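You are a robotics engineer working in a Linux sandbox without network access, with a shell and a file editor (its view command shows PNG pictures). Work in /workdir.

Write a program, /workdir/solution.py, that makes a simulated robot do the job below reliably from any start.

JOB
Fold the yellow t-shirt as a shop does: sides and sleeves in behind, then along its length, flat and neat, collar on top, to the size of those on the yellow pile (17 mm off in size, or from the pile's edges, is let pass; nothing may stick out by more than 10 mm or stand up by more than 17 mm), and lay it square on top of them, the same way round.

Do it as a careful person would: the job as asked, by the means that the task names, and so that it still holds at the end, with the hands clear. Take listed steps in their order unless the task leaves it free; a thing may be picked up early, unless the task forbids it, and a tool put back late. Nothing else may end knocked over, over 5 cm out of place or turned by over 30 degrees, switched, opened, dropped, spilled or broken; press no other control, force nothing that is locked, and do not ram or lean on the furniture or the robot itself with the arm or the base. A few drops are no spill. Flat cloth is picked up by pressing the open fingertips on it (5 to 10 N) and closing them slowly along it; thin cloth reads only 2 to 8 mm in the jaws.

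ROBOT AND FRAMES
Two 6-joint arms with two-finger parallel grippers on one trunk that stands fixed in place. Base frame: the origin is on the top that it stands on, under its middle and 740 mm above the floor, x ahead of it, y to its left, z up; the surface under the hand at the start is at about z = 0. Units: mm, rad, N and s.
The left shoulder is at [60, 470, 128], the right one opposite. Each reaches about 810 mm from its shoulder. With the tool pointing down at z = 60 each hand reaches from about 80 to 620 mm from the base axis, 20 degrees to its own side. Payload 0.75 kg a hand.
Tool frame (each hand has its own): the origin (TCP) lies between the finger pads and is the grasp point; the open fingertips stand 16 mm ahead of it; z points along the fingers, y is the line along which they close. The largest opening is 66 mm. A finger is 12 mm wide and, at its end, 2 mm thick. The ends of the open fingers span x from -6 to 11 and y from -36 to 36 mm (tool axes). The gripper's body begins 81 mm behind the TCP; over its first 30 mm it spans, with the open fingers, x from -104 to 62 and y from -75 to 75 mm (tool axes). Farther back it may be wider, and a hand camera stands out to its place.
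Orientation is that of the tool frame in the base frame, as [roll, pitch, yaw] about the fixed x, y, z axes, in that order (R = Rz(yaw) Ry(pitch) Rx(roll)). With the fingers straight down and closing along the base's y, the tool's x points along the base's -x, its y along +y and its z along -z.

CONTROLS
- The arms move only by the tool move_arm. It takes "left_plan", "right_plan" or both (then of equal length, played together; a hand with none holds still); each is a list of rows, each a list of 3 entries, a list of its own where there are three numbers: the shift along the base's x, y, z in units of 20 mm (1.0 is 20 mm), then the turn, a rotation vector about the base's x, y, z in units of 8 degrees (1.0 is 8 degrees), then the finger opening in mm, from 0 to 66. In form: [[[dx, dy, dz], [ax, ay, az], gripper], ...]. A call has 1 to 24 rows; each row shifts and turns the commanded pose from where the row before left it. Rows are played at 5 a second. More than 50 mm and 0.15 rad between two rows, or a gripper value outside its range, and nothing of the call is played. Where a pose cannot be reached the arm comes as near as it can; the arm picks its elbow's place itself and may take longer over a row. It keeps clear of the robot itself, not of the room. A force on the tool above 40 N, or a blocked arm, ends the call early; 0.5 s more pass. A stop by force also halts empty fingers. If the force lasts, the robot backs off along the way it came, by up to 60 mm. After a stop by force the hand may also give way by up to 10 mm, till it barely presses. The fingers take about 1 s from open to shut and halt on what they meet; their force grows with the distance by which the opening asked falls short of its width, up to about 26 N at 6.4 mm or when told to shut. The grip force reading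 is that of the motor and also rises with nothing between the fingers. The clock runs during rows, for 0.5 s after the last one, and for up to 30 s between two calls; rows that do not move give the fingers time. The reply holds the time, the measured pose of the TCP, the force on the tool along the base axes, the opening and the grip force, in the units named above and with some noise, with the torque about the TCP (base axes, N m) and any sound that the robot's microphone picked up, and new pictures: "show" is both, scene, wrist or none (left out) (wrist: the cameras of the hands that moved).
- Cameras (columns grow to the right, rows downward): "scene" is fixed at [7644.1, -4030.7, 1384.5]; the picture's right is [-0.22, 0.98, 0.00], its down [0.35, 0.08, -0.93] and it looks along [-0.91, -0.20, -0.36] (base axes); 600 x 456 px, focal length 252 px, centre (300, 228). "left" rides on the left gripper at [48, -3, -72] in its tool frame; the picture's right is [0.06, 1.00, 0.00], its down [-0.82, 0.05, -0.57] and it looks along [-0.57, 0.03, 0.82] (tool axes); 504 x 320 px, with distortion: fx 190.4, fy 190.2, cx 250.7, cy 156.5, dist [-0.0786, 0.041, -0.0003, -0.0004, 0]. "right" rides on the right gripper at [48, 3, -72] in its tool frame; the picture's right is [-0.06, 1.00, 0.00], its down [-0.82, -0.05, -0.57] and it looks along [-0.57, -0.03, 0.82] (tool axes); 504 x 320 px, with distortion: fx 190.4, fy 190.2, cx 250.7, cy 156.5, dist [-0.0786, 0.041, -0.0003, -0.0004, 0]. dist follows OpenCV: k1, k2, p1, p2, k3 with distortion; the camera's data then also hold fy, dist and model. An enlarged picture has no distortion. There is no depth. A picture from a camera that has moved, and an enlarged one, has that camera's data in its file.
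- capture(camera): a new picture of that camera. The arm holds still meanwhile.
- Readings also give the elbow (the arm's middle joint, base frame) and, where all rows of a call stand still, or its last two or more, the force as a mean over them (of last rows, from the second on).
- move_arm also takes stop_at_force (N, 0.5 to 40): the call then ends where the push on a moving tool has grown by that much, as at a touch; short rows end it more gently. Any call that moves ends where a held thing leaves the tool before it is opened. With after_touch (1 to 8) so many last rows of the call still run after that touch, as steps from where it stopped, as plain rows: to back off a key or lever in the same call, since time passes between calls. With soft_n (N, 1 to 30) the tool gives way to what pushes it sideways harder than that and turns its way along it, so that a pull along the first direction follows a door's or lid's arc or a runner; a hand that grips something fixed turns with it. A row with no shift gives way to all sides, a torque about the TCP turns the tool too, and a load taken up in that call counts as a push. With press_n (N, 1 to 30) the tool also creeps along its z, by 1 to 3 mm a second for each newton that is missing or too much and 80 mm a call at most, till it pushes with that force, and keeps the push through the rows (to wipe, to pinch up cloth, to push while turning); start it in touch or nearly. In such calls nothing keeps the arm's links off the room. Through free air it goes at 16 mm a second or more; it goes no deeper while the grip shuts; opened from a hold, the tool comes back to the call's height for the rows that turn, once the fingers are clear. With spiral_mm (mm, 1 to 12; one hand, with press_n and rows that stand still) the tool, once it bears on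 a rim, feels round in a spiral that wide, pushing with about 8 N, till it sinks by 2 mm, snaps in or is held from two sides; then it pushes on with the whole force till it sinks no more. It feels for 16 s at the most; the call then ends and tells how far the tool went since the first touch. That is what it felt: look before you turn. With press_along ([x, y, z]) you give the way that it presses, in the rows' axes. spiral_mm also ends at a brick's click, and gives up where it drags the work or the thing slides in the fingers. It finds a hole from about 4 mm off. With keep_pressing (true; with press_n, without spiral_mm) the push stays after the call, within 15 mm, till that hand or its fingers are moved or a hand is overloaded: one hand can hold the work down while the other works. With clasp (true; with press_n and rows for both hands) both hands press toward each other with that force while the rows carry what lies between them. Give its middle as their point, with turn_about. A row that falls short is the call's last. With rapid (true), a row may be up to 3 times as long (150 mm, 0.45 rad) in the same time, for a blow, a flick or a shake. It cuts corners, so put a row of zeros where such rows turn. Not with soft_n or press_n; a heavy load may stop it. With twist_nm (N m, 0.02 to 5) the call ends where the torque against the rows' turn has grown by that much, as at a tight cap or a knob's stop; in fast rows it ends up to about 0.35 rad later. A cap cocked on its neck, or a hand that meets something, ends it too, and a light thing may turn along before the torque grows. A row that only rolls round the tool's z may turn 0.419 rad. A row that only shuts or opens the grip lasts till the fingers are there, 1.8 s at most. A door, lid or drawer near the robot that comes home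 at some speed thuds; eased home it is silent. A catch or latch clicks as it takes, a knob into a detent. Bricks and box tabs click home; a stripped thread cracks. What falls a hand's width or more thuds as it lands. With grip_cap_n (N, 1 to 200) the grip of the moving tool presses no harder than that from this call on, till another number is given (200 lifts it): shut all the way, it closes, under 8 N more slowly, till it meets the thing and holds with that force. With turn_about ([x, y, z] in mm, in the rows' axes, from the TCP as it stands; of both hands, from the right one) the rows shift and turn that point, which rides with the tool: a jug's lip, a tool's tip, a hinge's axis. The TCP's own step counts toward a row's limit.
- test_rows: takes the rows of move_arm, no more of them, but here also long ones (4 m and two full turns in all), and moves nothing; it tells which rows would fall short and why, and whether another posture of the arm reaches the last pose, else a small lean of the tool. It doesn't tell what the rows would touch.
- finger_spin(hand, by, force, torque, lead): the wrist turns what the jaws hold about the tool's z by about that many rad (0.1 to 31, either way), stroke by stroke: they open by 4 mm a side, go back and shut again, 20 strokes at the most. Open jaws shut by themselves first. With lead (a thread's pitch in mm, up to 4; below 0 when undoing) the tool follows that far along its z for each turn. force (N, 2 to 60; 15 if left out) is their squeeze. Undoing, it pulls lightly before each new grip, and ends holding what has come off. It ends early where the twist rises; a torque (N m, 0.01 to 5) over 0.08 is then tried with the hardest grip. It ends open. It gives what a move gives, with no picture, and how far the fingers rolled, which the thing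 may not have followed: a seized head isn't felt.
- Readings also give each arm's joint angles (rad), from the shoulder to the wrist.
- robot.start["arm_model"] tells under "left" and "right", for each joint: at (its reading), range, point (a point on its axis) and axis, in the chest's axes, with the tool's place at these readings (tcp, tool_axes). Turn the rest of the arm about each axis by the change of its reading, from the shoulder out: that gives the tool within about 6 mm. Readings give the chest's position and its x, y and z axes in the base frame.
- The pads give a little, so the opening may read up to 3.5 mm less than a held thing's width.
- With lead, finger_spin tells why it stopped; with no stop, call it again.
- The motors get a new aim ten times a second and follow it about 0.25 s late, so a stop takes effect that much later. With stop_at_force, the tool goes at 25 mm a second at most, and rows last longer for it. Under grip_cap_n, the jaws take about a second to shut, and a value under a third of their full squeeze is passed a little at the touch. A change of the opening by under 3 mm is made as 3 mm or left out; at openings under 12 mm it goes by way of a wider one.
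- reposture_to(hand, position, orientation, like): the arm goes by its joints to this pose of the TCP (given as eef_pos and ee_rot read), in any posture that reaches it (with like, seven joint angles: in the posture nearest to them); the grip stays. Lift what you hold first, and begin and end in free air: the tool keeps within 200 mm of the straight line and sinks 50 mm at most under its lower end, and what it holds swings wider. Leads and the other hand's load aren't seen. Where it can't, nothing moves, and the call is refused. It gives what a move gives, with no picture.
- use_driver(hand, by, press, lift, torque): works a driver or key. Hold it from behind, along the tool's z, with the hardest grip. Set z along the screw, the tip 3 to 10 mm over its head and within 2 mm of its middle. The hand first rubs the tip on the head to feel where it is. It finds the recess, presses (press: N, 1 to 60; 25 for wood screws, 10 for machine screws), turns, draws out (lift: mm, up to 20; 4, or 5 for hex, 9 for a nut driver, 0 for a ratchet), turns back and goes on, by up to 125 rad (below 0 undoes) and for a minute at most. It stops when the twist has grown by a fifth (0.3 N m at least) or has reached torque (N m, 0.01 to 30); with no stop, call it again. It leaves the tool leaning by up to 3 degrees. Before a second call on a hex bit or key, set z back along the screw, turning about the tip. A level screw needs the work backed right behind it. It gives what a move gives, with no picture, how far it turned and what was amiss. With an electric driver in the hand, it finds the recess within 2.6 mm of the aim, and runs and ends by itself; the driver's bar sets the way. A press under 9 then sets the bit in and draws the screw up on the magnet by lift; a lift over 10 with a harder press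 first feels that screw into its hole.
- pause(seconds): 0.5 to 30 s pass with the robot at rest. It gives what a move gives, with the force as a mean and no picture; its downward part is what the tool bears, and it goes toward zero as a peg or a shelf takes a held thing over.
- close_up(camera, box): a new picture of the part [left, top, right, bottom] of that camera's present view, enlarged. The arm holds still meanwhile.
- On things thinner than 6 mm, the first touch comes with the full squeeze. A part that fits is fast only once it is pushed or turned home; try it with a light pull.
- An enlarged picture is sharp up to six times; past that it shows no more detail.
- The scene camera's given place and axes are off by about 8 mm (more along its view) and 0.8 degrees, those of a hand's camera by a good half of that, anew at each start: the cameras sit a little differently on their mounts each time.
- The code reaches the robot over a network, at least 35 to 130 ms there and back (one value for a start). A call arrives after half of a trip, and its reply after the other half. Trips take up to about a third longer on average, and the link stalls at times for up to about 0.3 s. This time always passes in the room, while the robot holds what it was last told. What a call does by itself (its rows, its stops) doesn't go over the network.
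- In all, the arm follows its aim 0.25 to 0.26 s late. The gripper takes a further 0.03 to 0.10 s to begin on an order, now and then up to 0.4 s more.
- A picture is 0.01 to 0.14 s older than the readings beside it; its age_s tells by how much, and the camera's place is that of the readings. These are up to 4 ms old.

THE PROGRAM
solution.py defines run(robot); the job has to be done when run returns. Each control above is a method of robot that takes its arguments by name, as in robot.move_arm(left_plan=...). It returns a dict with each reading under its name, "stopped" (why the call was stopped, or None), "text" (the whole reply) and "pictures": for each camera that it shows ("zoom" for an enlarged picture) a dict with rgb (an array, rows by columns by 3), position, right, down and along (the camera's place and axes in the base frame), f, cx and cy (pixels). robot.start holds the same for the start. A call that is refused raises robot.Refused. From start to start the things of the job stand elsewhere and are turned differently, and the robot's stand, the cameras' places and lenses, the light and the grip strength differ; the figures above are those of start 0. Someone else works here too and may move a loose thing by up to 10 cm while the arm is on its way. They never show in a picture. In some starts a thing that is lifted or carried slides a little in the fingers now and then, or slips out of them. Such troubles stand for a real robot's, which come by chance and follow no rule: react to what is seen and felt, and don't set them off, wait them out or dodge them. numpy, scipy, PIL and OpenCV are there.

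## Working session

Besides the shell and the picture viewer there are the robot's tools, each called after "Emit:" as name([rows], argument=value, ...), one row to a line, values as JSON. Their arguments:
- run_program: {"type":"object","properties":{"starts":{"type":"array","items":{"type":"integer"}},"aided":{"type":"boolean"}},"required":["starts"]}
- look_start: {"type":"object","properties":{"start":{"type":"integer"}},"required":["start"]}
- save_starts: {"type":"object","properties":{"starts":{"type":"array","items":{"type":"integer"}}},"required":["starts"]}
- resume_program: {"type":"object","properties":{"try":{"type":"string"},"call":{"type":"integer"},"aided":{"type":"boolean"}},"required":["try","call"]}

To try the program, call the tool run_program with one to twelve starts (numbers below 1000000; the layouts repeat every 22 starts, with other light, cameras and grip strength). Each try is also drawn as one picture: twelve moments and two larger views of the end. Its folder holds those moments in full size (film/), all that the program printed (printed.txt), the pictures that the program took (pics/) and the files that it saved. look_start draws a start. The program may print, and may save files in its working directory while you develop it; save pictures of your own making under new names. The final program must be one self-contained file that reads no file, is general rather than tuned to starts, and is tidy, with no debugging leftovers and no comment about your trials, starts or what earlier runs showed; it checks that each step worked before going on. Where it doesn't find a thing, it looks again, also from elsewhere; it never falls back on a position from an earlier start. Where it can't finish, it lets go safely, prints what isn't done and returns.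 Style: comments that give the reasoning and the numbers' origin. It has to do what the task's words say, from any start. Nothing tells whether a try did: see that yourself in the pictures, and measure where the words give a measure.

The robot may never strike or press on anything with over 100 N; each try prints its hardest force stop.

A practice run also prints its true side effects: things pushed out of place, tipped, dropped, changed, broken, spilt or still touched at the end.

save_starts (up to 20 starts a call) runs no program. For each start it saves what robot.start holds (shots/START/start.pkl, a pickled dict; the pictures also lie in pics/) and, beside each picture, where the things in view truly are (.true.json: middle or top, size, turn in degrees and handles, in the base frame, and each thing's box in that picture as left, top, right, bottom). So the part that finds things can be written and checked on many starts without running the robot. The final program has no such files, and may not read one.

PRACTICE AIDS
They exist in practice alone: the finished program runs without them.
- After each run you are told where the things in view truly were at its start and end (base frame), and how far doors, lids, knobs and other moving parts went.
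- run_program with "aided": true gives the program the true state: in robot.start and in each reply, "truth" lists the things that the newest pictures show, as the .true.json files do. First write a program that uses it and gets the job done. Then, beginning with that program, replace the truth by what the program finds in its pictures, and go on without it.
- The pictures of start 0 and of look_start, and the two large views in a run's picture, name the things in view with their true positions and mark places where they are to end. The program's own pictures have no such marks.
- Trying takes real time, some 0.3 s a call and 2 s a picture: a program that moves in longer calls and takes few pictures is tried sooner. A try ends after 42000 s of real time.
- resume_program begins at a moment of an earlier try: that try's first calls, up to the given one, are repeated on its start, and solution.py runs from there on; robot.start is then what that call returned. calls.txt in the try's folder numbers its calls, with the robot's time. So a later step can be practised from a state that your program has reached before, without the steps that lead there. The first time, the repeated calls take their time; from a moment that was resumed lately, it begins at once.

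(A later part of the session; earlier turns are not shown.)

```bash
cd /workdir/dev; sed -n 318,372p p1_core.py; cat p2_see.py p3_shape.py
```

```text
        """Whether a swing to these joint angles keeps off the pole, the other arm and what lies on the table."""
        starts = starts or {h: self.joints(h) for h in HANDS}
        ends = {**starts, **goals}
        # The way may be as tight as its ends are, but no tighter.
        floor = {h: min(forward(h, starts[h])[0][2], forward(h, ends[h])[0][2], 190) - 12 for h in goals}
        pole = {h: min(pole_gap(h, starts[h]), pole_gap(h, ends[h]), 30) - 4 for h in goals}
        apart = max(min(arm_gap(starts), arm_gap(ends), 70) - 4, 0)
        for t in np.linspace(0, 1, 16)[1:]:
            joints = {h: starts[h] + t * (ends[h] - starts[h]) for h in HANDS}
            if arm_gap(joints) < apart or any(pole_gap(h, joints[h]) < pole[h] or self.intrusion(h, joints[h]) > 25
                                              or forward(h, joints[h])[0][2] < floor[h] for h in goals):
                return False
        return True

    def intrusion(self, hand, q, headroom=0.):
        """How deep the gripper's body, the wrist or the forearm would dip into what stands about.

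        If headroom is asked for, the fingertips count too.
        """
        p, r, elbow, wrist = forward(hand, q)
        points = np.vstack([p + SHELL @ r.T, wrist - 50 * UP, (wrist + elbow) / 2 - 50 * UP]
                           + ([p + TIP * r[:, 2]] if headroom else []))
        return max(0., (self.skyline(points) + headroom - points[:, 2]).max())

    def swing(self, goals, rest=0, **options):
        """Goes to true joint angles along a straight line in joint space, in rapid rows of even length."""
        curves = {h: np.linspace(self.joints(h), q, 24) for h, q in goals.items()}
        spans = []
        for hand, curve in curves.items():
            poses = [forward(hand, q)[:2] for q in curve]
            spans.append([max(np.linalg.norm(b[0] - a[0]) / 100, angle_between(a[1], b[1]) / 0.33)
                          for a, b in zip(poses, poses[1:])])
        done = np.r_[0, np.cumsum(np.max(spans, axis=0) + 1e-9)]
        marks = np.r_[np.linspace(0, done[-1], math.ceil(done[-1]) + 1)[1:], [done[-1]] * rest]
        return self.play({h: np.stack([np.interp(marks, done, joint) for joint in c.T], 1)
                          for h, c in curves.items()}, **options)

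    def travel(self, goals, **options):
        """A swing, if need be by way of other postures; drawn in, an arm can turn freely about its waist."""
        here = {h: self.joints(h) for h in HANDS}
        free = [h for h in HANDS if h in goals or self.grip[h] > 0]     # a hand that holds cloth stays put
        drawn = {h: np.r_[here[h][0], DRAWN_IN] for h in free}
        turned = {h: np.r_[goals.get(h, here[h])[0], DRAWN_IN] for h in free}
        dice = np.random.default_rng(0)

        def detour(start):
            return {h: np.clip((start[h] + goals.get(h, drawn[h]) + drawn[h]) / 3 + dice.normal(0, 0.3, 6), Q_MIN, Q_MAX)
                    for h in free}

        routes = itertools.chain(
            [[goals]], [[{h: goals[h]}, goals] for h in goals], [[{h: drawn[h]}, goals] for h in free],
            [[drawn, goals], [drawn, turned, goals]], ([detour(here), goals] for _ in range(150)))
        for route in routes:
            stands = list(itertools.accumulate(route, lambda a, b: {**a, **b}, initial=here))
            if all(self.clear(leg, stand) for leg, stand in zip(route, stands)):


# ---------------------------------------------------------------------------
# Seeing the table.  Hand pictures are laid onto a level plane, which gives a
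# plan view in millimetres.
# ---------------------------------------------------------------------------
class Plan:
    """A grid over part of the table: rows run along x, columns along y."""

    def __init__(self, centre, half, cell):
        self.cell = cell
        self.origin = np.asarray(centre[:2], float) - half
        self.shape = tuple((2 * np.broadcast_to(half, 2) / cell).astype(int) + 1)
        self.xy = self.origin + cell * np.stack(np.mgrid[:self.shape[0], :self.shape[1]], -1)

    def read(self, image, points):
        """An image's values at points given in millimetres."""
        index = (np.asarray(points)[..., :2] - self.origin) / self.cell
        return ndimage.map_coordinates(image, np.moveaxis(index, -1, 0), order=1, mode="nearest")

    def depth(self, mask):
        """The distance from a mask's edge in millimetres, positive inside."""
        inner, outer = (cv2.distanceTransform(m.astype(np.uint8), cv2.DIST_L2, 5) for m in (mask, ~mask))
        return np.clip(np.where(mask, inner - .5, .5 - outer), -1e4, 1e4) * self.cell

    def opened(self, mask, radius):
        """The mask without its parts that are too narrow for a disc."""
        return self.depth(self.depth(mask) > radius) > -radius

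    def closed(self, mask, radius):
        return ~self.opened(~mask, radius)

    def lay(self, view, z, hidden=()):
        """A view's colours on the plane at height z, and how well each cell is seen."""
        points = np.dstack([self.xy, np.broadcast_to(z, self.shape)])
        pixels = view.project(points)
        colour = cv2.remap(view.rgb, pixels, None, cv2.INTER_CUBIC).astype(np.float32) * view.gain
        ray = view.camera()[0] - points
        far = np.linalg.norm(ray, axis=2)
        sharp = np.minimum(view.k[0, 0] / far * self.cell, 1)
        return colour, cv2.remap(view.usable(hidden), pixels, None, cv2.INTER_LINEAR) * (ray[..., 2] / far) ** 2 * sharp

    def mosaic(self, views, z, hidden=()):
        total, weight = np.zeros(self.shape + (3,)), np.zeros(self.shape)
        for view in views:
            colour, w = self.lay(view, z, hidden)
            w = w.astype(float) ** 8      # nearly a choice of the best view, but without seams
            total += colour * w[..., None]
            weight += w
        return (total / np.maximum(weight, 1e-30)[..., None]).astype(np.float32), weight > 1e-14

    def carve(self, views, z):
        """The cells at height z that are cloth in every view that shows them, and how surely each is printed on."""
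        points = np.dstack([self.xy, np.broadcast_to(z, self.shape)])
        solid, ink, count = np.ones(self.shape, bool), np.zeros(self.shape), np.zeros(self.shape)
        for view in views:
            pixels, ray = view.project(points), view.camera()[0] - points
            seen = cv2.remap(view.usable(), pixels, None, cv2.INTER_LINEAR) > 0.3
            seen &= ray[..., 2] > 0.7 * np.linalg.norm(ray, axis=2)
            layers = cv2.remap(cloth_in(view), pixels, None, cv2.INTER_LINEAR)
            solid &= ~seen | (layers[..., 0] > 0.5)
            ink += seen * layers[..., 1]
            count += seen
        solid = ndimage.binary_fill_holes(solid & (count > 0))
        return solid, solid * ink / np.maximum(count, 1)


def balance(views):
    """Sets each camera's gains so that the table top, the lightest wide grey in sight, reads 200 in each colour."""
    spots = np.stack(np.mgrid[-420:421:12, -420:421:12, 0:1], -1).reshape(-1, 3)
    for hand in HANDS:
        own, colours = [view for view in views if view.hand == hand], []
        for view in own:
            pixels = view.project(spots)[None]
            seen = cv2.remap(view.usable(), pixels, None, cv2.INTER_NEAREST) > 0.9
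            colours.append(cv2.remap(view.rgb, pixels, None, cv2.INTER_LINEAR)[seen])
        colours = np.vstack(colours).astype(float)
        colours = colours[colours.min(1) > 0.68 * colours.max(1)]
        bright = colours.sum(1)
        own[0].gain[:] = 200 / np.median(colours[bright > 0.85 * np.percentile(bright, 92)], axis=0)


def tint(colour):
    """How far a colour lacks blue (0 for grey), and its hue from 0 for red to 1 for pure yellow."""
    r, g, b = np.moveaxis(colour, -1, 0)
    return 1 - 2 * b / np.maximum(r + g, 1), (g - b) / np.maximum(r - b, 1)


def yellow(colour):
    """Shirt cloth has a strength of 0.45 to 0.7 at a hue of 0.75; bare wood about 0.35 at a hue of 0.6."""
    strength, hue = tint(colour)
    return (strength > 0.31 + 2.2 * np.maximum(0.74 - hue, 0)) & (hue < 1.05) & (colour[..., 0] > 25)


def lettered(colour):
    """The dull violet of the print's lettering."""
    r, g, b = np.moveaxis(colour, -1, 0)
    return (b > 1.04 * g) & (r > 1.02 * g) & (b > 0.85 * r) & (g > 40) & (g < 175)


def cloth_in(view):
    """Two layers over a picture: 1 where it shows shirt cloth, and 1 where that cloth is printed on."""
    if view.layers is None:
        colour = cv2.GaussianBlur(view.rgb * view.gain, (0, 0), 0.7)
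        plain, disc = yellow(colour), np.ones((3, 3), bool)
        plain = ndimage.binary_propagation(ndimage.binary_opening(plain, disc), mask=plain)
        cloth = ndimage.binary_fill_holes(ndimage.binary_closing(np.pad(plain, 1, "edge"), disc))[1:-1, 1:-1]
        view.layers = np.dstack([cloth, cloth & ~plain & (colour.max(2) > 60)]).astype(np.float32)
    return view.layers


class Lookouts:
    """Safe poses from which the hand cameras look down on the table."""

    def __init__(self, arms):
        self.arms, self.poses = arms, {}
        for hand, sign in zip(HANDS, (1, -1)):
            found = []
            for height, out, swing, (yaw, lean) in itertools.product(
                    (260, 330, 410, 490), range(130, 620, 60), range(-165, 20, 12),
                    # With the hand turned round, the camera gets farthest out and still looks straight down.
                    [*itertools.product((-70, -35, 0, 35, 70), (-12, 0, 14)), (-140, -22), (140, -22)]):
                eye = at(SHOULDER[hand][:2] + out * towards(sign * rad(swing)), height)
                r = tool(sign * rad(swing + yaw), rad(lean) * towards(sign * rad(swing + yaw)))
                p = eye - r @ CAMERA
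                if sign * p[1] > 20 and (height > 300 or out > 450) and reachable(hand, p, r):
                    q = inverse(hand, p, r)
                    if pole_gap(hand, q) > 40:
                        found.append((q, eye, r))
            self.poses[hand] = [np.array(x) for x in zip(*found)]

    def quality(self, hand, spots):
        """How well each pose shows each spot: best from straight above and near."""
        _, eye, r = self.poses[hand]
        ray = (spots[None] - eye[:, None]).astype(np.float32)
        v = ray @ r.astype(np.float32)
        # Clear of the fingers and inside the picture: from 2 degrees short of the fingers' direction
        # to 23 beyond it, and 42 degrees to each side.
        inside = (-v[..., 0] > -0.035 * v[..., 2]) & (-v[..., 0] < 0.42 * v[..., 2]) & (np.abs(v[..., 1]) < 0.9 * v[..., 2])
        far = np.linalg.norm(ray, axis=2)
        return inside * (0.3 + 0.7 * (ray[..., 2] / far) ** 4) * np.minimum(480 / far, 1)

    def scan(self, spots, z=0., hands=HANDS, enough=0.8, rounds=4, zoom=2):
        """Pictures that together show all the spots, chosen one after another for what they add."""
        arms = self.arms
        spots = np.c_[np.asarray(spots)[:, :2], np.full(len(spots), z)]
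        qualities = {h: np.minimum(self.quality(h, spots), enough) for h in hands}
        have, views = np.zeros(len(spots)), []
        for _ in range(rounds):
            goals = {}
            for hand in sorted(hands, key=lambda h: -np.maximum(qualities[h] - have, 0).mean(1).max()):
                joints = self.poses[hand][0]
                gain = np.maximum(qualities[hand] - have, 0).mean(1)
                worth = gain / (1 + 0.08 * np.abs(joints - arms.joints(hand)).max(1))
                safe = (k for k in np.argsort(-worth)[:400] if gain[k] > 0.006 and arms.intrusion(hand, joints[k], 40) == 0)
                for k in itertools.islice(safe, 40):
                    if arms.clear({**goals, hand: joints[k]}):
                        goals[hand] = joints[k]
                        have = np.maximum(have, qualities[hand][k])
                        break
            if not goals:
                break
            arms.swing(goals, rest=1, grips=dict.fromkeys(goals, OPEN))
            for hand in goals:
                views += shoot(arms, hand, zoom)
        return views


def shoot(arms, hand, zoom=2):
    """A picture, and enlarged ones of those parts of its free half that show cloth."""
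    view = arms.view(hand)
    views = [view]
    cloth = yellow(view.rgb * view.gain) & view.free()
    cloth[170:] = False
    cloth = cv2.morphologyEx(cloth.astype(np.uint8), cv2.MORPH_OPEN, np.ones((3, 3), np.uint8)) > 0
    height, width = np.array(cloth.shape) // max(zoom, 1)
    while zoom > 1 and cloth.sum() > 150 and len(views) < 7:
        rows, columns = np.nonzero(cloth)
        left = int(np.clip(columns.min() - 12, 0, cloth.shape[1] - width))
        top = int(np.clip(rows[columns < left + width].min() - 12, 0, cloth.shape[0] - height))
        views.append(arms.view(hand, (left, top, left + width, top + height)))
        cloth[top:top + height - 12, left:left + width - (12 if left + width < cloth.shape[1] else 0)] = False
    return views


# ---------------------------------------------------------------------------
# The shirt's outline.  In the shirt's own frame u runs from the collar's two
# tips towards the hem and v across, from the middle line.
# ---------------------------------------------------------------------------
LENGTH, WIDTH = 430., 300.      # of the spread shirt's body, measured in plan views
# Half of the yoke's outline as (u, v): the back of the neck, the collar's tip and the sloping shoulder.
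HALF_YOKE = np.array([(12.5, 0), (12.3, 8), (11.6, 16), (10.3, 24), (8.3, 32), (5.6, 40), (2.8, 47), (1.5, 52),
                      (5, 57), (9, 63), (13, 71), (17, 79), (21, 87), (26, 97), (31, 108)])
YOKE = np.vstack([HALF_YOKE, HALF_YOKE[1:] * [1, -1]])
# The hem, seen from its own middle, and the two sides as far as a hand's length up from it.
HEM = np.array([(0, v) for v in range(-135, 136, 18)] + [(u, sign * WIDTH / 2) for u in range(12, 160, 21) for sign in (1, -1)])
HALF_SHIRT = np.array([(2, 52), (25, 100), (48, 150), (95, 222), (170, 185), (255, 150), (345, 150), (LENGTH, 150)])
STATIONS = np.arange(35., LENGTH - 10, 10)    # the u at which the sides are measured


class Frame:
    """A place and a heading on the table."""

    def __init__(self, origin, angle):
        self.origin, self.angle = np.asarray(origin, float), float(angle)
        self.axes = np.array([towards(angle), towards(angle + math.pi / 2)])

    def world(self, uv):
        return self.origin + np.asarray(uv, float) @ self.axes

    def local(self, xy):
        return (np.asarray(xy)[..., :2] - self.origin) @ self.axes.T

    def area(self, u, v, count=(11, 9)):
        """A grid of points over the rectangle with these ranges."""
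        return self.world(list(itertools.product(np.linspace(*u, count[0]), np.linspace(*v, count[1]))))

    def shirt_spots(self, half=160., sleeves=True):
        """Points over a shirt that lies in this frame."""
        return np.vstack([self.area((-10, 440), (-half, half))] + [self.area((40, 190), (-225, 225), (8, 2))] * sleeves)


def fit(misses, start):
    """The figures, all in about millimetres, that make the misses least; a few wide ones count for little."""
    steps = np.eye(len(start)) / 2
    return optimize.least_squares(misses, start, lambda x: np.array([misses(x + e) - misses(x - e) for e in steps]).T,
                                  loss="cauchy", f_scale=1.5, max_nfev=20).x


class Shape:
    """A patch of cloth in a plan view."""

    def __init__(self, plan, colour, mask):
        self.plan, self.colour, self.mask = plan, colour, mask
        self.depth = cv2.GaussianBlur(plan.depth(mask), (0, 0), 0.8)
        self.points = plan.xy[mask]
        self.area = len(self.points) * plan.cell ** 2
        outline = max(cv2.findContours(mask.astype(np.uint8), cv2.RETR_EXTERNAL, cv2.CHAIN_APPROX_NONE)[0], key=len)
        self.outline = plan.origin + plan.cell * outline[:, 0, ::-1]
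        self.centre = self.points.mean(0)

    def inside(self, points):
        return self.plan.read(self.depth, points)

    def inward(self, point, radius=30):
        """The direction in which the cloth lies, seen from a point of its edge."""
        return unit(self.points[np.linalg.norm(self.points - point, axis=1) < radius].mean(0) - point)

    def printed(self):
        """The points that show the print."""
        return self.plan.xy[self.plan.opened((self.depth > 3) & ~yellow(self.colour) & (self.colour.max(2) > 70), 2.5)]

    def match(self, end, most=8.):
        """The frame that puts one of the shirt's ends on this outline, and the mean miss, each counted up to `most`."""
        trunk = np.mgrid[45:151:35, -60:61:40].reshape(2, -1).T      # cloth has to follow the end

        def misses(pose):
            frame = Frame(pose[:2], pose[2] / 100)
            return np.r_[self.inside(frame.world(end)), np.minimum(self.inside(frame.world(trunk)), 0) / 2]

        def cost(pose):
            return np.minimum(np.abs(misses(pose)), most).sum() / len(end)

        # Any point of the outline may be the end's middle; the chord across it gives the heading.
        points = self.outline[::2]
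        reach = int(22 / self.plan.cell)
        chords = np.roll(points, reach, 0) - np.roll(points, -reach, 0)
        angles = np.arctan2(chords[:, 0], -chords[:, 1])
        ahead = np.c_[np.cos(angles), np.sin(angles)]
        flip = self.inside(points + 25 * ahead) < self.inside(points - 25 * ahead)
        angles, ahead[flip] = angles + math.pi * flip, -ahead[flip]
        starts = sorted(np.c_[points - end[0, 0] * ahead, 100 * angles], key=cost)[:6]
        best = min((fit(misses, start) for start in starts), key=cost)
        return Frame(best[:2], wrap(best[2] / 100)), cost(best)


def cloth_patches(plan, views, z, hidden=()):
    """The patches of shirt cloth in a plan view at height z, the largest first."""
    colour, seen = plan.mosaic(views, z, hidden)
    colour = cv2.GaussianBlur(colour, (0, 0), 0.6)
    mask = plan.opened(yellow(colour) & seen, 3)
    # The print is not yellow: add its strokes, and fill what is enclosed.
    lettering = (plan.depth(mask) > -9) & seen & lettered(colour)
    mask = ndimage.binary_fill_holes(plan.closed(mask | lettering, 3))
    labels, count = ndimage.label(mask)
    sizes = np.bincount(labels.ravel(), minlength=count + 1)[1:] * plan.cell ** 2
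    return [Shape(plan, colour, labels == k + 1) for k in np.argsort(-sizes) if sizes[k] > 8000]


def reaches(shape, frame, stations=STATIONS):
    """How far the cloth reaches out from the middle line at each station, for v > 0 and for v < 0."""
    u, v = frame.local(shape.outline).T
    near = np.abs(u - stations[:, None]) < 6
    return np.array([np.where(near, sign * v, 0).max(1) for sign in (1, -1)])


def ends(shape, frame, v, width=6):
    """The u at which the cloth begins and ends, at v from the middle line."""
    local = frame.local(shape.points)
    u = local[np.abs(local[:, 1] - v) < width, 0]
    return np.percentile(u, [0.5, 99.5])


def sides_of(frame):
    """The sign of v on each hand's side of the shirt."""
    left = 1 if frame.axes[1][1] > 0 else -1
    return {"left": left, "right": -left}
```

```bash
cd /workdir/dev; cat p4_table.py; cat p7_fold.py
```

```text
# ---------------------------------------------------------------------------
# The table and the pile.
# ---------------------------------------------------------------------------
PACKET = np.array([229., 189.])     # length and width of a shirt on the pile, with its rounded edges
LAYER = 20.7                        # its thickness


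class Pile(Frame):
    """The middle of the pile's top shirt, sought near a point; the heading points to its collar."""

    def __init__(self, views, near, within, top):
        self.top = top
        rough, window = Plan(near, within + 150, 4.), Plan((0, 0), 180, 4.)
        solid, ink = (layer.astype(np.float32) for layer in rough.carve(views, top - 8))
        best = -math.inf
        for angle in np.radians(np.arange(0, 360, 6)):
            # A rectangle of cloth with none round it, and with the whole print on it, towards the fold.
            u, v = np.moveaxis(Frame((0, 0), angle).local(window.xy), -1, 0)
            beyond = np.maximum(np.abs(u) - PACKET[0] / 2, np.abs(v) - PACKET[1] / 2)
            face, ring = beyond < -10, (beyond > 5) & (beyond < 30)
            chest = face & (u > -85) & (u < 25)
            score = (cv2.filter2D(solid, -1, face / face.sum() - 0.6 * ring / ring.sum())
                     + cv2.filter2D(ink, -1, (2. * chest - face) / chest.sum()))
            score[np.linalg.norm(rough.xy - near, axis=2) > within] = -1
            if score.max() > best:
                best, pose = score.max(), np.r_[rough.xy[np.unravel_index(score.argmax(), score.shape)], 100 * angle]

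        fine = Plan(pose[:2], 175, 1.5)
        solid, ink = fine.carve(views, top - 8)
        depth = cv2.GaussianBlur(fine.depth(solid), (0, 0), 0.8)
        steps = np.linspace(-.8, .8, 9)
        sides = np.array([(s, side) for s in steps for side in (-1, 1)] + [(-1, s) for s in steps])
        collar = YOKE[np.abs(YOKE[:, 1]) < 75]

        def misses(guess):
            half = guess[3:] / 2
            outline = Frame(guess[:2], guess[2] / 100).world(np.vstack([sides * half, (half[0], 0) - collar]))
            return np.r_[fine.read(depth, outline), (guess[3:] - PACKET + 10) / 3]

        found = fit(misses, np.r_[pose, PACKET - 10])
        super().__init__(found[:2], wrap(found[2] / 100))
        self.sure = best > 1.05 and np.minimum(np.abs(misses(found)), 8).mean() < 3.5
        NOTE("pile", found[:2], round(math.degrees(self.angle), 1), found[3:], "score", round(best, 2), "miss", np.minimum(np.abs(misses(found)), 8).mean().round(1), top)  # DEV

    def beyond(self, points):
        """How far points lie outside the pile."""
        return np.linalg.norm(np.maximum(np.abs(self.local(points)) - PACKET / 2, 0), axis=-1)

    def spots(self, margin=0., count=(7, 7)):
        half = PACKET / 2 + margin
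        return self.area((-half[0], half[0]), (-half[1], half[1]), count)

    def block(self):
        """Points round a box that holds the pile, whose shirts lie a few millimetres askew."""
        return np.array([at(point, z) for point in self.spots(9, (4, 4)) for z in (0, self.top + 3)])

    def measure_top(self, views):
        """The height of a whole number of shirts at which the views agree best on where the print is."""
        plan = Plan(self.origin, 130, 2.)

        def agreement(z):
            inks = [plan.carve([view], z - 6)[1] for view in views]    # the chest lies a little under the collar
            return sum((a * b).sum() / math.sqrt((a * a).sum() * (b * b).sum() + 1) for a, b in itertools.combinations(inks, 2))

        NOTE("tops", [round(agreement(z), 2) for z in LAYER * np.arange(1, 7)])  # DEV
        return max(LAYER * np.arange(1, 7), key=lambda z: (agreement(z) + 0.01) * (1 - 0.003 * abs(z - self.top)))


class Table:
    """What the robot knows of its table: the bare top, the things on it and the pile."""

    def __init__(self, arms, views):
        self.arms, self.lookouts, self.plan = arms, Lookouts(arms), Plan((0, 0), 850, 5.)
        arms.skyline = lambda points: np.clip(2 * (np.abs(points[:, 0]) - 420), 70, 280)    # till more is known
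        self.near = Frame((0, 0), 0).area((-120, 340), (-330, 330))
        overhead = self.lookouts.scan(self.near, enough=0.6, zoom=1)
        views = views + overhead
        balance(views)
        self.pile = Pile(overhead, (60, 0), 420, 3 * LAYER)
        self.find_pile(measure=True)
        for _ in range(3):
            frontier = self.chart(views)
            if len(frontier) < 600:
                break
            views += self.lookouts.scan(frontier[::len(frontier) // 150], enough=0.45, rounds=2, zoom=1)
        KEEP("chart", views)  # DEV
        arms.skyline = self.skyline
        self.side = np.sign(self.plan.xy[self.margin > 0][:, 0].mean())     # of the pole, on which most of the table lies

    def chart(self, views):
        """Finds the table's outline and the things on it.  Returns the unseen places where it may go on."""
        plan = self.plan
        colour, seen = plan.mosaic(views, 0, [self.pile.block()])
        radius = np.linalg.norm(plan.xy, axis=2)
        grey = plan.opened(seen & (np.ptp(colour, axis=2) < 0.2 * colour.max(2)) & (colour.min(2) > 140), 9)
        labels = ndimage.label(grey)[0]
        sizes = np.bincount(labels[radius < 420], minlength=2)
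        bare = grey & np.isin(labels, np.flatnonzero(sizes > 0.15 * sizes[1:].max()))
        if plan.depth(bare).max() < 80:
            raise Trouble("the table is not to be seen")
        hull = cv2.convexHull(np.argwhere(plan.opened(bare & (np.abs(plan.xy[..., 1]) < 560), 45))[:, ::-1].astype(np.int32))
        self.margin = plan.depth(cv2.fillConvexPoly(np.zeros(plan.shape, np.uint8), hull, 1) > 0)
        # What else lies on the table stays there, but for the shirts: they are the only large yellow things.
        labels = ndimage.label(plan.closed(yellow(colour) & seen & (self.margin > 0), 12))[0]
        cloth = (labels > 0) & (np.bincount(labels.ravel()) * plan.cell ** 2 > 15000)[labels]
        loose = plan.xy[cloth & (self.pile.beyond(plan.xy) > 20)]
        self.heap = Frame(np.median(loose, axis=0), 0).area((-115, 115), (-115, 115)) if len(loose) else self.near
        cloth |= self.pile.beyond(plan.xy) < 20
        self.things = plan.depth(plan.opened(seen & ~bare & (self.margin > 10) & (plan.depth(cloth) < -35), 18))
        self.dev = colour  # DEV
        return plan.xy[~seen & (plan.depth(bare) > -120) & (radius > 250) & (radius < 650)
                       & (self.pile.beyond(plan.xy) > 60)]

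    def skyline(self, points):
        """Heights to keep above.  Things on the table are low; off it, the first hand's breadth is seen to be clear."""
        off = np.clip(1.5 * (-self.plan.read(self.margin, points) - 70), 6, 280)
        low = np.where(self.plan.read(self.things, points) > -10, 80, (self.pile.beyond(points) < 12) * (self.pile.top + 8))
        foot = 170 * (np.linalg.norm(np.abs(points[:, :2] - (SHOULDER["left"][0], 0)) - (0, SHOULDER["left"][1]), axis=1) < 58)
        return np.max([off * (np.linalg.norm(points[:, :2], axis=1) > 450), low, foot], axis=0).clip(6)

    def look(self, spots, z, **options):
        arms = self.arms
        if min(arms.tip(h)[2] for h in HANDS) < 260 and arm_gap({h: arms.joints(h) for h in HANDS}) < 120:
            stand_back(arms, *HANDS)
        return self.lookouts.scan(spots, z, **options)

    def overlook(self):
        """Pictures from one place right over the pile, between which the hand tilts to take in all of it.

        Seen from there, the top shirt's edges hide those of the shirts under it, and by as much on each side.
        """
        arms, middle, hand = self.arms, self.pile.origin, nearer(self.pile.origin)
        stand_back(arms, other(hand))
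        options = []
        for height, yaw in itertools.product((340, 380, 430), np.radians(np.arange(0, 360, 15))):
            turns = [tool(yaw, rad(lean) * towards(yaw)) for lean in (6, -10, -26)]
            joints = np.array([inverse(hand, at(middle, height) - r @ CAMERA, r) for r in turns])
            options.append((height / 20 + np.abs(joints[0] - arms.joints(hand)).max(), joints))
        views = []
        for q in easiest(options, lambda poses: sum(100 * overrun(q) + max(0., 25 - pole_gap(hand, q)) for q in poses))[0]:
            arms.travel({hand: np.clip(q, Q_MIN, Q_MAX)}, rest=1, grips={hand: OPEN})
            views.append(arms.view(hand))
        return views

    def sidelong(self):
        """Pictures of the pile from high above and from a step to either side, which together show its height."""
        arms, hand = self.arms, nearer(self.pile.origin)
        stand_back(arms, other(hand))
        views = self.look(self.pile.spots(20), self.pile.top, hands=[hand], rounds=1, enough=1)
        p, r = forward(hand, arms.joints(hand))[:2]
        for place in (p + 70 * r[:, 1], p - 70 * r[:, 1]):
            q = inverse(hand, place, r)
            if not overrun(q) and pole_gap(hand, q) > 25 and arms.clear({hand: q}):
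                arms.swing({hand: q}, rest=1)
                views += shoot(arms, hand)
        return views

    def find_pile(self, measure=False):
        """Looks at the pile from straight above, and again, then all round, if it isn't where it was."""
        for attempt in range(5):
            last, views = self.pile, self.sidelong() if measure else self.overlook()
            MORE("piles", views)  # DEV
            top = last.measure_top([view for view in views if view.dist.any()]) if measure else last.top
            self.pile = Pile(views, last.origin, 130, top)
            if self.pile.sure and np.linalg.norm(self.pile.origin - last.origin) < 35:
                return
            if not self.pile.sure and attempt:
                self.pile = Pile(self.look(self.near, top, enough=0.7, zoom=1), last.origin, 420 if measure else 150, top)
        raise Trouble("the yellow pile is not to be found")

    def find_shirt(self, spots, z):
        """The shirt as it lies now.  Where it reaches beyond the spots, or isn't among them, the look is widened."""
        views, everywhere = [], self.plan.xy[::12, ::12][self.margin[::12, ::12] > 0]
        for _ in range(5):
            views += self.look(spots, z, rounds=3)
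            plan = Plan((spots.max(0) + spots.min(0)) / 2, np.ptp(spots, axis=0) / 2 + 130, 1.5)
            patches = cloth_patches(plan, views, z, [self.pile.block()])
            if patches and patches[0].area > 12000:      # half of what the tightest heap covers
                shirt = patches[0]
                SEEN(self.arms, views, shirt, z)  # DEV
                if np.linalg.norm(shirt.outline[::10, None] - spots, axis=2).min(1).max() < 75:
                    return shirt
                spots = shirt.points[::len(shirt.points) // 150]
            elif spots is everywhere:
                break
            else:
                spots = everywhere
        raise Trouble("the shirt is not to be found on the table")

    def work_place(self):
        """The frame in which the shirt is best spread: clear of all else, and within both hands' reach."""
        def excess(values, scale):
            return (np.maximum(values, 0) / scale).max(-1) ** 3

        half = np.vstack([np.linspace(a, b, 3) for a, b in zip(HALF_SHIRT, HALF_SHIRT[1:])] + [(120, 60), (300, 60)])
        origins = np.stack(np.mgrid[-400:401:10, -300:301:10], -1).reshape(-1, 1, 2)
        options = []
        for turn in np.radians(np.arange(-72, 73, 4)):
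            frame = Frame((0, 0), self.pile.angle + turn)
            # The cloth itself, the nearest places for the hands, and where the hanging sleeves come down.
            cloth, pinched, cuffs = (origins + frame.world(np.vstack([points, np.multiply(points, [1, -1])]))
                                     for points in (half, [(15, 76), (85, 215)], [(-10, 185)]))
            cost = (turn / rad(60)) ** 2 + excess(70 - self.pile.beyond(cloth), 17)
            cost += excess(50 + self.plan.read(self.things, cloth), 17)
            cost += excess(25 - self.plan.read(self.margin, cloth), 32) + excess(105 - np.linalg.norm(cuffs, axis=-1), 22)
            cost += excess(160 - np.linalg.norm(pinched, axis=-1), 20) + excess(125 - np.linalg.norm(cloth, axis=-1), 20)
            cost += 1e3 * (frame.local(origins)[:, 0, 0] < 85 - 0.7 * np.abs(frame.local(origins)[:, 0, 1]))  # ahead of the pole
            # An upright hand reaches 585 mm from its shoulder, and each 10 degrees of lean add 35 mm.
            for hand, sign in sides_of(frame).items():
                tasks = origins + frame.world(np.multiply([(40, 76), (415, 135), (425, 70)], [1, sign]))
                cost += excess(np.linalg.norm(tasks - SHOULDER[hand][:2], axis=-1) - (535, 580, 600), 48)
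                cost += excess(230 - np.linalg.norm(cloth - SHOULDER[hand][:2], axis=-1), 30)
            options.append((cost.min(), Frame(origins[cost.argmin(), 0], wrap(frame.angle))))
        NOTE("work place", *[(round(c, 1), f.origin, round(math.degrees(f.angle))) for c, f in [min(options, key=lambda option: option[0])]])  # DEV
        return min(options, key=lambda option: option[0])[1]


# ---------------------------------------------------------------------------
# Folding a shirt that lies spread and face down.
# ---------------------------------------------------------------------------
BITE = 19.      # of the cloth's edge, that the fingers take to turn a side in
# Half of the narrow shirt's width at each station.  The shoulders are kept narrower, as they spread while the
# packet hangs, and the tail more so, as it has to stay hidden behind them.
PROFILE = PACKET[1] / 2 - np.interp(STATIONS, (100, 190, 260, 390), (7, 3, 3, 12))


def middle_line(shape, yoke):
    """The yoke's frame, turned half way towards the middle of the tail so that both flaps get wide enough."""
    tail = (STATIONS > 280) & (STATIONS < 390)
    one, two = reaches(shape, yoke)[:, tail]
    return Frame(yoke.origin, yoke.angle + 0.6 * np.median((one - two) / 2 / STATIONS[tail]))


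def chest_line(shape, frame):
    """The frame that runs midway between the two sides of the narrow shirt's upper half."""
    stations = frame.local(shape.outline)[:, 0].min() + np.arange(50., 200, 10)
    one, two = reaches(shape, frame, stations)
    slope, offset = np.polyfit(stations, (one - two) / 2, 1)
    return Frame(frame.world((0, offset)), frame.angle + slope)


class Turn:
    """One hand's turning in of a side, by the outermost cloth of its sleeve or of its hem.

    `flat` is the shirt as it lay spread, `shape` as it lies now.
    """

    def __init__(self, arms, hand, flat, shape, frame, sign, part):
        self.arms, self.hand, self.frame, self.sign = arms, hand, frame, sign
        self.outward = sign * frame.axes[1]
        points = shape.plan.xy[shape.depth > 9]
        points = points[shape.inside(points + BITE * self.outward) > 0]
        u, out = (frame.local(points) * (1, sign)).T
        # The outer finger needs room beyond the edge; next to the pile, cloth from farther in has to do.
        crowded = np.max([arms.skyline(points + (BITE + gap) * self.outward) for gap in (16, 32)], axis=0) > 40
        astray = 0.012 * (u - 150) ** 2 if part == "sleeve" else 0.003 * (u - LENGTH) ** 2
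        best = np.argmax(out - astray - 200 * crowded)
        self.grip = Grip(arms, hand, points[best] + BITE * self.outward, -self.outward, BITE)
        if part == "sleeve":
            self.mirror, self.pull = 86, -3
        else:
            # The sleeve has drawn the hem's corner up and inwards.  Pulled back, it makes the flap's edge taut.
            lost = reaches(flat, frame)[int(sign < 0), -5:-2].mean() - BITE - out[best]
            self.mirror, self.pull = 79 - np.clip(lost, 0, 34) / 2, np.clip(ends(flat, frame, 0, 60)[1] - 12 - u[best], 0, 45)

    def way(self):
        """The pinched point goes in an arc to its mirror image in the line where the fold is to be."""
        spot = self.grip.spot
        u, out = self.frame.local(spot) * (1, self.sign)
        shift = np.array([self.pull, -max(2 * (out - self.mirror), 20)])
        height = 12 - 0.38 * shift[1]
        self.note = (self.hand, self.sign, round(u), round(out), round(out + shift[1]))  # DEV
        return [aloft(self.arms, self.hand, self.frame.world(((u, out) + share * shift) * (1, self.sign)), z, spot[3],
                      (1 - share) * spot[4:] + share * rad(12) * self.outward)[0]
                for share, z in ((0.2, 0.8 * height), (0.65, height), (1, 13))]

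    def postures(self):
        return [posture(self.hand, spot) for spot in [self.grip.start()] + self.way()]


def turn_in(arms, flat, shape, frame, needs):
    """Turns in the first of the needed (side, part), and another with the other hand if the two keep apart.

    Returns those that were held to the end.
    """
    turns = {h: Turn(arms, h, flat, shape, frame, *needs[0]) for h in HANDS}
    first = min(HANDS, key=lambda h: turns[h].grip.cost + 0.002 * np.linalg.norm(turns[h].grip.spot[:3] - SHOULDER[h]))
    if turns[first].grip.cost > HOPELESS:
        raise Trouble("a side of the shirt is out of reach")
    turns, jobs, second = {first: turns[first]}, {first: needs[0]}, other(first)
    sign, part = needs[0]
    if part == "sleeve" and needs[1:2] == [(-sign, "hem")]:
        turn = Turn(arms, second, flat, shape, frame, *needs[1])
        if turn.grip.cost < 6 and all(arm_gap({first: a, second: b}) > 55
                                      for a, b in zip(turns[first].postures(), turn.postures())):
            turns[second], jobs[second] = turn, needs[1]
    if second not in turns:
        stand_back(arms, second)
    held = take(arms, {h: t.grip for h, t in turns.items()}, 7)
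    if held:
        ways, move = {h: turns[h].way() for h in held}, Move(arms, held)
        NOTE("  turn", [turns[h].note for h in held])  # DEV
        for k in range(3):
            move.to({h: way[k] for h, way in ways.items()}, step=30)
        move.play()
    done = [jobs[h] for h in held if holding(arms, [h])]
    let_go(arms, turns, 28, {h: -t.outward * 14 * (h in held) for h, t in turns.items()})
    return done


def smooth_in(arms, frame, sign, u, reach, bulge):
    """Rolls a flap farther in by stroking it: the fold follows by two thirds of the stroke, and springs back 6 mm."""
    outward = sign * frame.axes[1]
    point = frame.world((u, sign * (reach - 18)))
    options = {h: landing(arms, h, point, 4, frame.angle, lean=-rad(10) * outward) for h in HANDS}
    hand = min(HANDS, key=lambda h: options[h][1])
    spot, stroke = options[hand][0], -outward * min(1.5 * (bulge + 6), 44)
    NOTE("  smooth", hand, sign, u, round(reach), round(np.linalg.norm(stroke)))  # DEV
    stand_back(arms, other(hand))
    stand_off(arms, {hand: spot})
    Move(arms, [hand]).to({hand: shifted(spot, z=35)}, 24).play(learn=1)
    pressed = pressing(hand, shifted(spot, z=-3), 0, beyond=0)
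    move = Move(arms, [hand]).to({hand: pressed}, 14).to({hand: shifted(pressed, stroke)}, 11).to()
    move.to({hand: shifted(spot, stroke, 100)}).play()


def even_out(table, shirt, frame):
    """Strokes the narrow shirt's sides in where they bulge.  Returns it and its frame."""
    stroked = []
    for _ in range(6):
        room = reaches(shirt, frame)
        # The shirt may lie in a slight bend.  That is allowed for only in part, which keeps the collar in the middle.
        bend = np.polyval(np.polyfit(STATIONS[:-3], (room[0] - room[1])[:-3] / 2, 2), STATIONS)
        bulges = room - np.outer((0.7, -0.7), bend) - PROFILE
        side = bulges.max(1).argmax()
        NOTE("room", *room[:, ::3].round().astype(int), bulges.max(1).round())  # DEV
        if bulges.max() < 5:
            break
        STAGE("smooth")  # DEV
        near = np.abs(STATIONS - STATIONS[bulges[side].argmax()]) < 65
        u = np.clip(STATIONS[near & (bulges[side] > bulges.max() - 3)].mean(), 66, 388)    # both fingers on the flap
        under = np.abs(STATIONS - u) < 35
        more = 4 * sum(side == s and abs(u - place) < 50 for s, place in stroked)     # where it has sprung back before
        smooth_in(table.arms, frame, 1 - 2 * side, u, room[side][under].mean(), bulges[side][under].mean() + more)
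        stroked.append((side, u))
        shirt = table.find_shirt(frame.shirt_spots(110, False), 7)
    return shirt, chest_line(shirt, frame)


def fold_sides(table, flat, yoke):
    """Turns both sides and sleeves in over the back.  Returns the narrow shirt and its frame."""
    arms, shirt, frame = table.arms, flat, middle_line(flat, yoke)
    needs = [(sign, part) for part in ("sleeve", "hem") for sign in (-1, 1)]
    for _ in range(12):
        STAGE("side")  # DEV
        done = turn_in(arms, flat, shirt, frame, needs)
        needs = [need for need in needs if need not in done]
        if not needs: FAKE(table, frame, "strip")  # DEV
        shirt = table.find_shirt(frame.shirt_spots(160 if needs else 120, bool(needs)), 7)
        room = reaches(shirt, frame)
        NOTE("room", frame.origin, round(math.degrees(frame.angle), 1), *room[:, ::3].round().astype(int))  # DEV
        # What has flopped back by more than strokes can mend is turned again.
        needs = needs or [(sign, "sleeve" if STATIONS[side.argmax()] < 280 else "hem")
                          for sign, side in zip((1, -1), room - PROFILE) if side.max() > 35]
        if not needs:
            break
    else:
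        raise Trouble("the sides would not stay turned in")
    return even_out(table, shirt, frame)


class End:
    """The far end of the narrow shirt or of the packet, to be held near its two corners.

    `held` is each grip's (u, v) in the frame in which the cloth lies.
    """

    def __init__(self, arms, shape, frame, bite):
        self.arms, self.frame, self.bite, self.grips = arms, frame, bite, {}
        last = ends(shape, frame, 0, 60)[1]
        room = reaches(shape, frame, np.array([last - bite]))[:, 0]
        self.inset = np.clip(room.mean() - 66, 20, 28)
        places = {h: sign * (room[int(sign < 0)] - self.inset) for h, sign in sides_of(frame).items()}
        self.held = {h: np.array([ends(shape, frame, v)[1] - bite, v]) for h, v in places.items()}

    def take(self, height, least, thick):
        """Pinches both corners and lifts them a little.  Where a hand holds less than the least thickness, both let go.

        Only upright fingers pinch surely, and the grippers are too bulky to stand upright side by side,
        so the first one leans out of the way before the second one comes.
        """
        arms, ahead, beside = self.arms, self.frame.axes[0], None
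        points = {h: self.frame.world(uv) for h, uv in self.held.items()}
        for hand in farther_first(points)[::-1]:
            across = -sides_of(self.frame)[hand] * self.frame.axes[1]
            grip = self.grips[hand] = Grip(arms, hand, points[hand] + self.bite * ahead, -ahead, self.bite, thick,
                                           rad(8), rad(20), beside, self.inset * across)
            NOTE("grip", hand, grip.spot, grip.cost)  # DEV
            if beside is None:
                stand_back(arms, other(hand))
            if not take(arms, {hand: grip}, height, 23 + 2 * height) or arms.width(hand) < least:
                break
            if beside is None:
                spot = aloft(arms, hand, grip.spot[:2] + 6 * across, 11, grip.spot[3], rad(40) * across, depth=HELD)[0]
                Move(arms, [hand]).to({hand: spot}).play()
                beside = posture(hand, spot)
        else:
            Move(arms, HANDS).to(self.spots(points, 35)[0]).play()
            NOTE("lifted", [arms.width(h) for h in HANDS])  # DEV
            if min(map(arms.width, HANDS)) > least:
                return True
            Move(arms, HANDS).to(self.spots(points, 12)[0]).play()
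        let_go(arms, self.grips, self.bite + 8, dict.fromkeys(self.grips, 16 * ahead))
        return False

    def spots(self, points, z, lean=(0., 0.), turn=0., depth=HELD):
        """The spots that have the held cloth over these points, and their strain."""
        spots, cost = both_aloft(self.arms, points, z, {h: g.spot[3] + turn for h, g in self.grips.items()},
                                 {h: inward + lean for h, inward in inward_leans(points).items()}, depth)
        NOTE("   way", round(z), round(cost, 1), {h: forward(h, posture(h, s))[1][:, 2] for h, s in spots.items()})  # DEV
        return spots, cost


def find_packet(table, frame):
    """The packet that lies about in a frame, and its own frame."""
    packet = table.find_shirt(frame.area((-10, 240), (-110, 110)), 14)
    centre, _, angle = cv2.minAreaRect(packet.outline.astype(np.float32))
    angle = frame.angle + wrap(4 * (rad(angle) - frame.angle)) / 4
    return packet, chest_line(packet, Frame(centre - PACKET[0] / 2 * towards(angle), angle))


def fold_length(table, shirt, frame):
    """Folds the narrow shirt's tail up over its back and sleeves.  Returns the packet and its frame."""
    arms, ahead = table.arms, frame.axes[0]
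    for attempt in range(5):
        STAGE("length")  # DEV
        # Each of the four layers reads 0.8 mm.  Their ends may be staggered, and then fewer have to do.
        hem = End(arms, shirt, frame, 30 + 3 * attempt)
        if hem.take(6, max(2.1 - 0.3 * attempt, 1.2), 4.5):
            break
        shirt = table.find_shirt(frame.shirt_spots(110, False), 7)
    else:
        raise Trouble("the hem could not be pinched")
    collar = frame.local(shirt.outline)[:, 0].min()
    line = collar + PACKET[0] - 8      # the packet gets that much longer from hanging and being patted
    middle = sum(hem.held.values())[1] / 2

    def way(share, z):
        points = {h: frame.world((u + share * 2 * (line - u), v - share * middle)) for h, (u, v) in hem.held.items()}
        return hem.spots(points, z, share * rad(12) * ahead)[0]

    Move(arms, HANDS).to(way(0.25, 105), 40).to(way(0.52, 160), 40).to(way(0.88, 60), 40).play(learn=1)
    Move(arms, HANDS).to(way(1, 24), 30).play()
    NOTE("held at end", [arms.width(h) for h in HANDS], hem.held, collar)  # DEV
    let_go(arms, HANDS, hem.bite + 10, dict.fromkeys(HANDS, -20 * ahead))
    FAKE(table, frame, "packet")  # DEV
    return find_packet(table, frame)
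```

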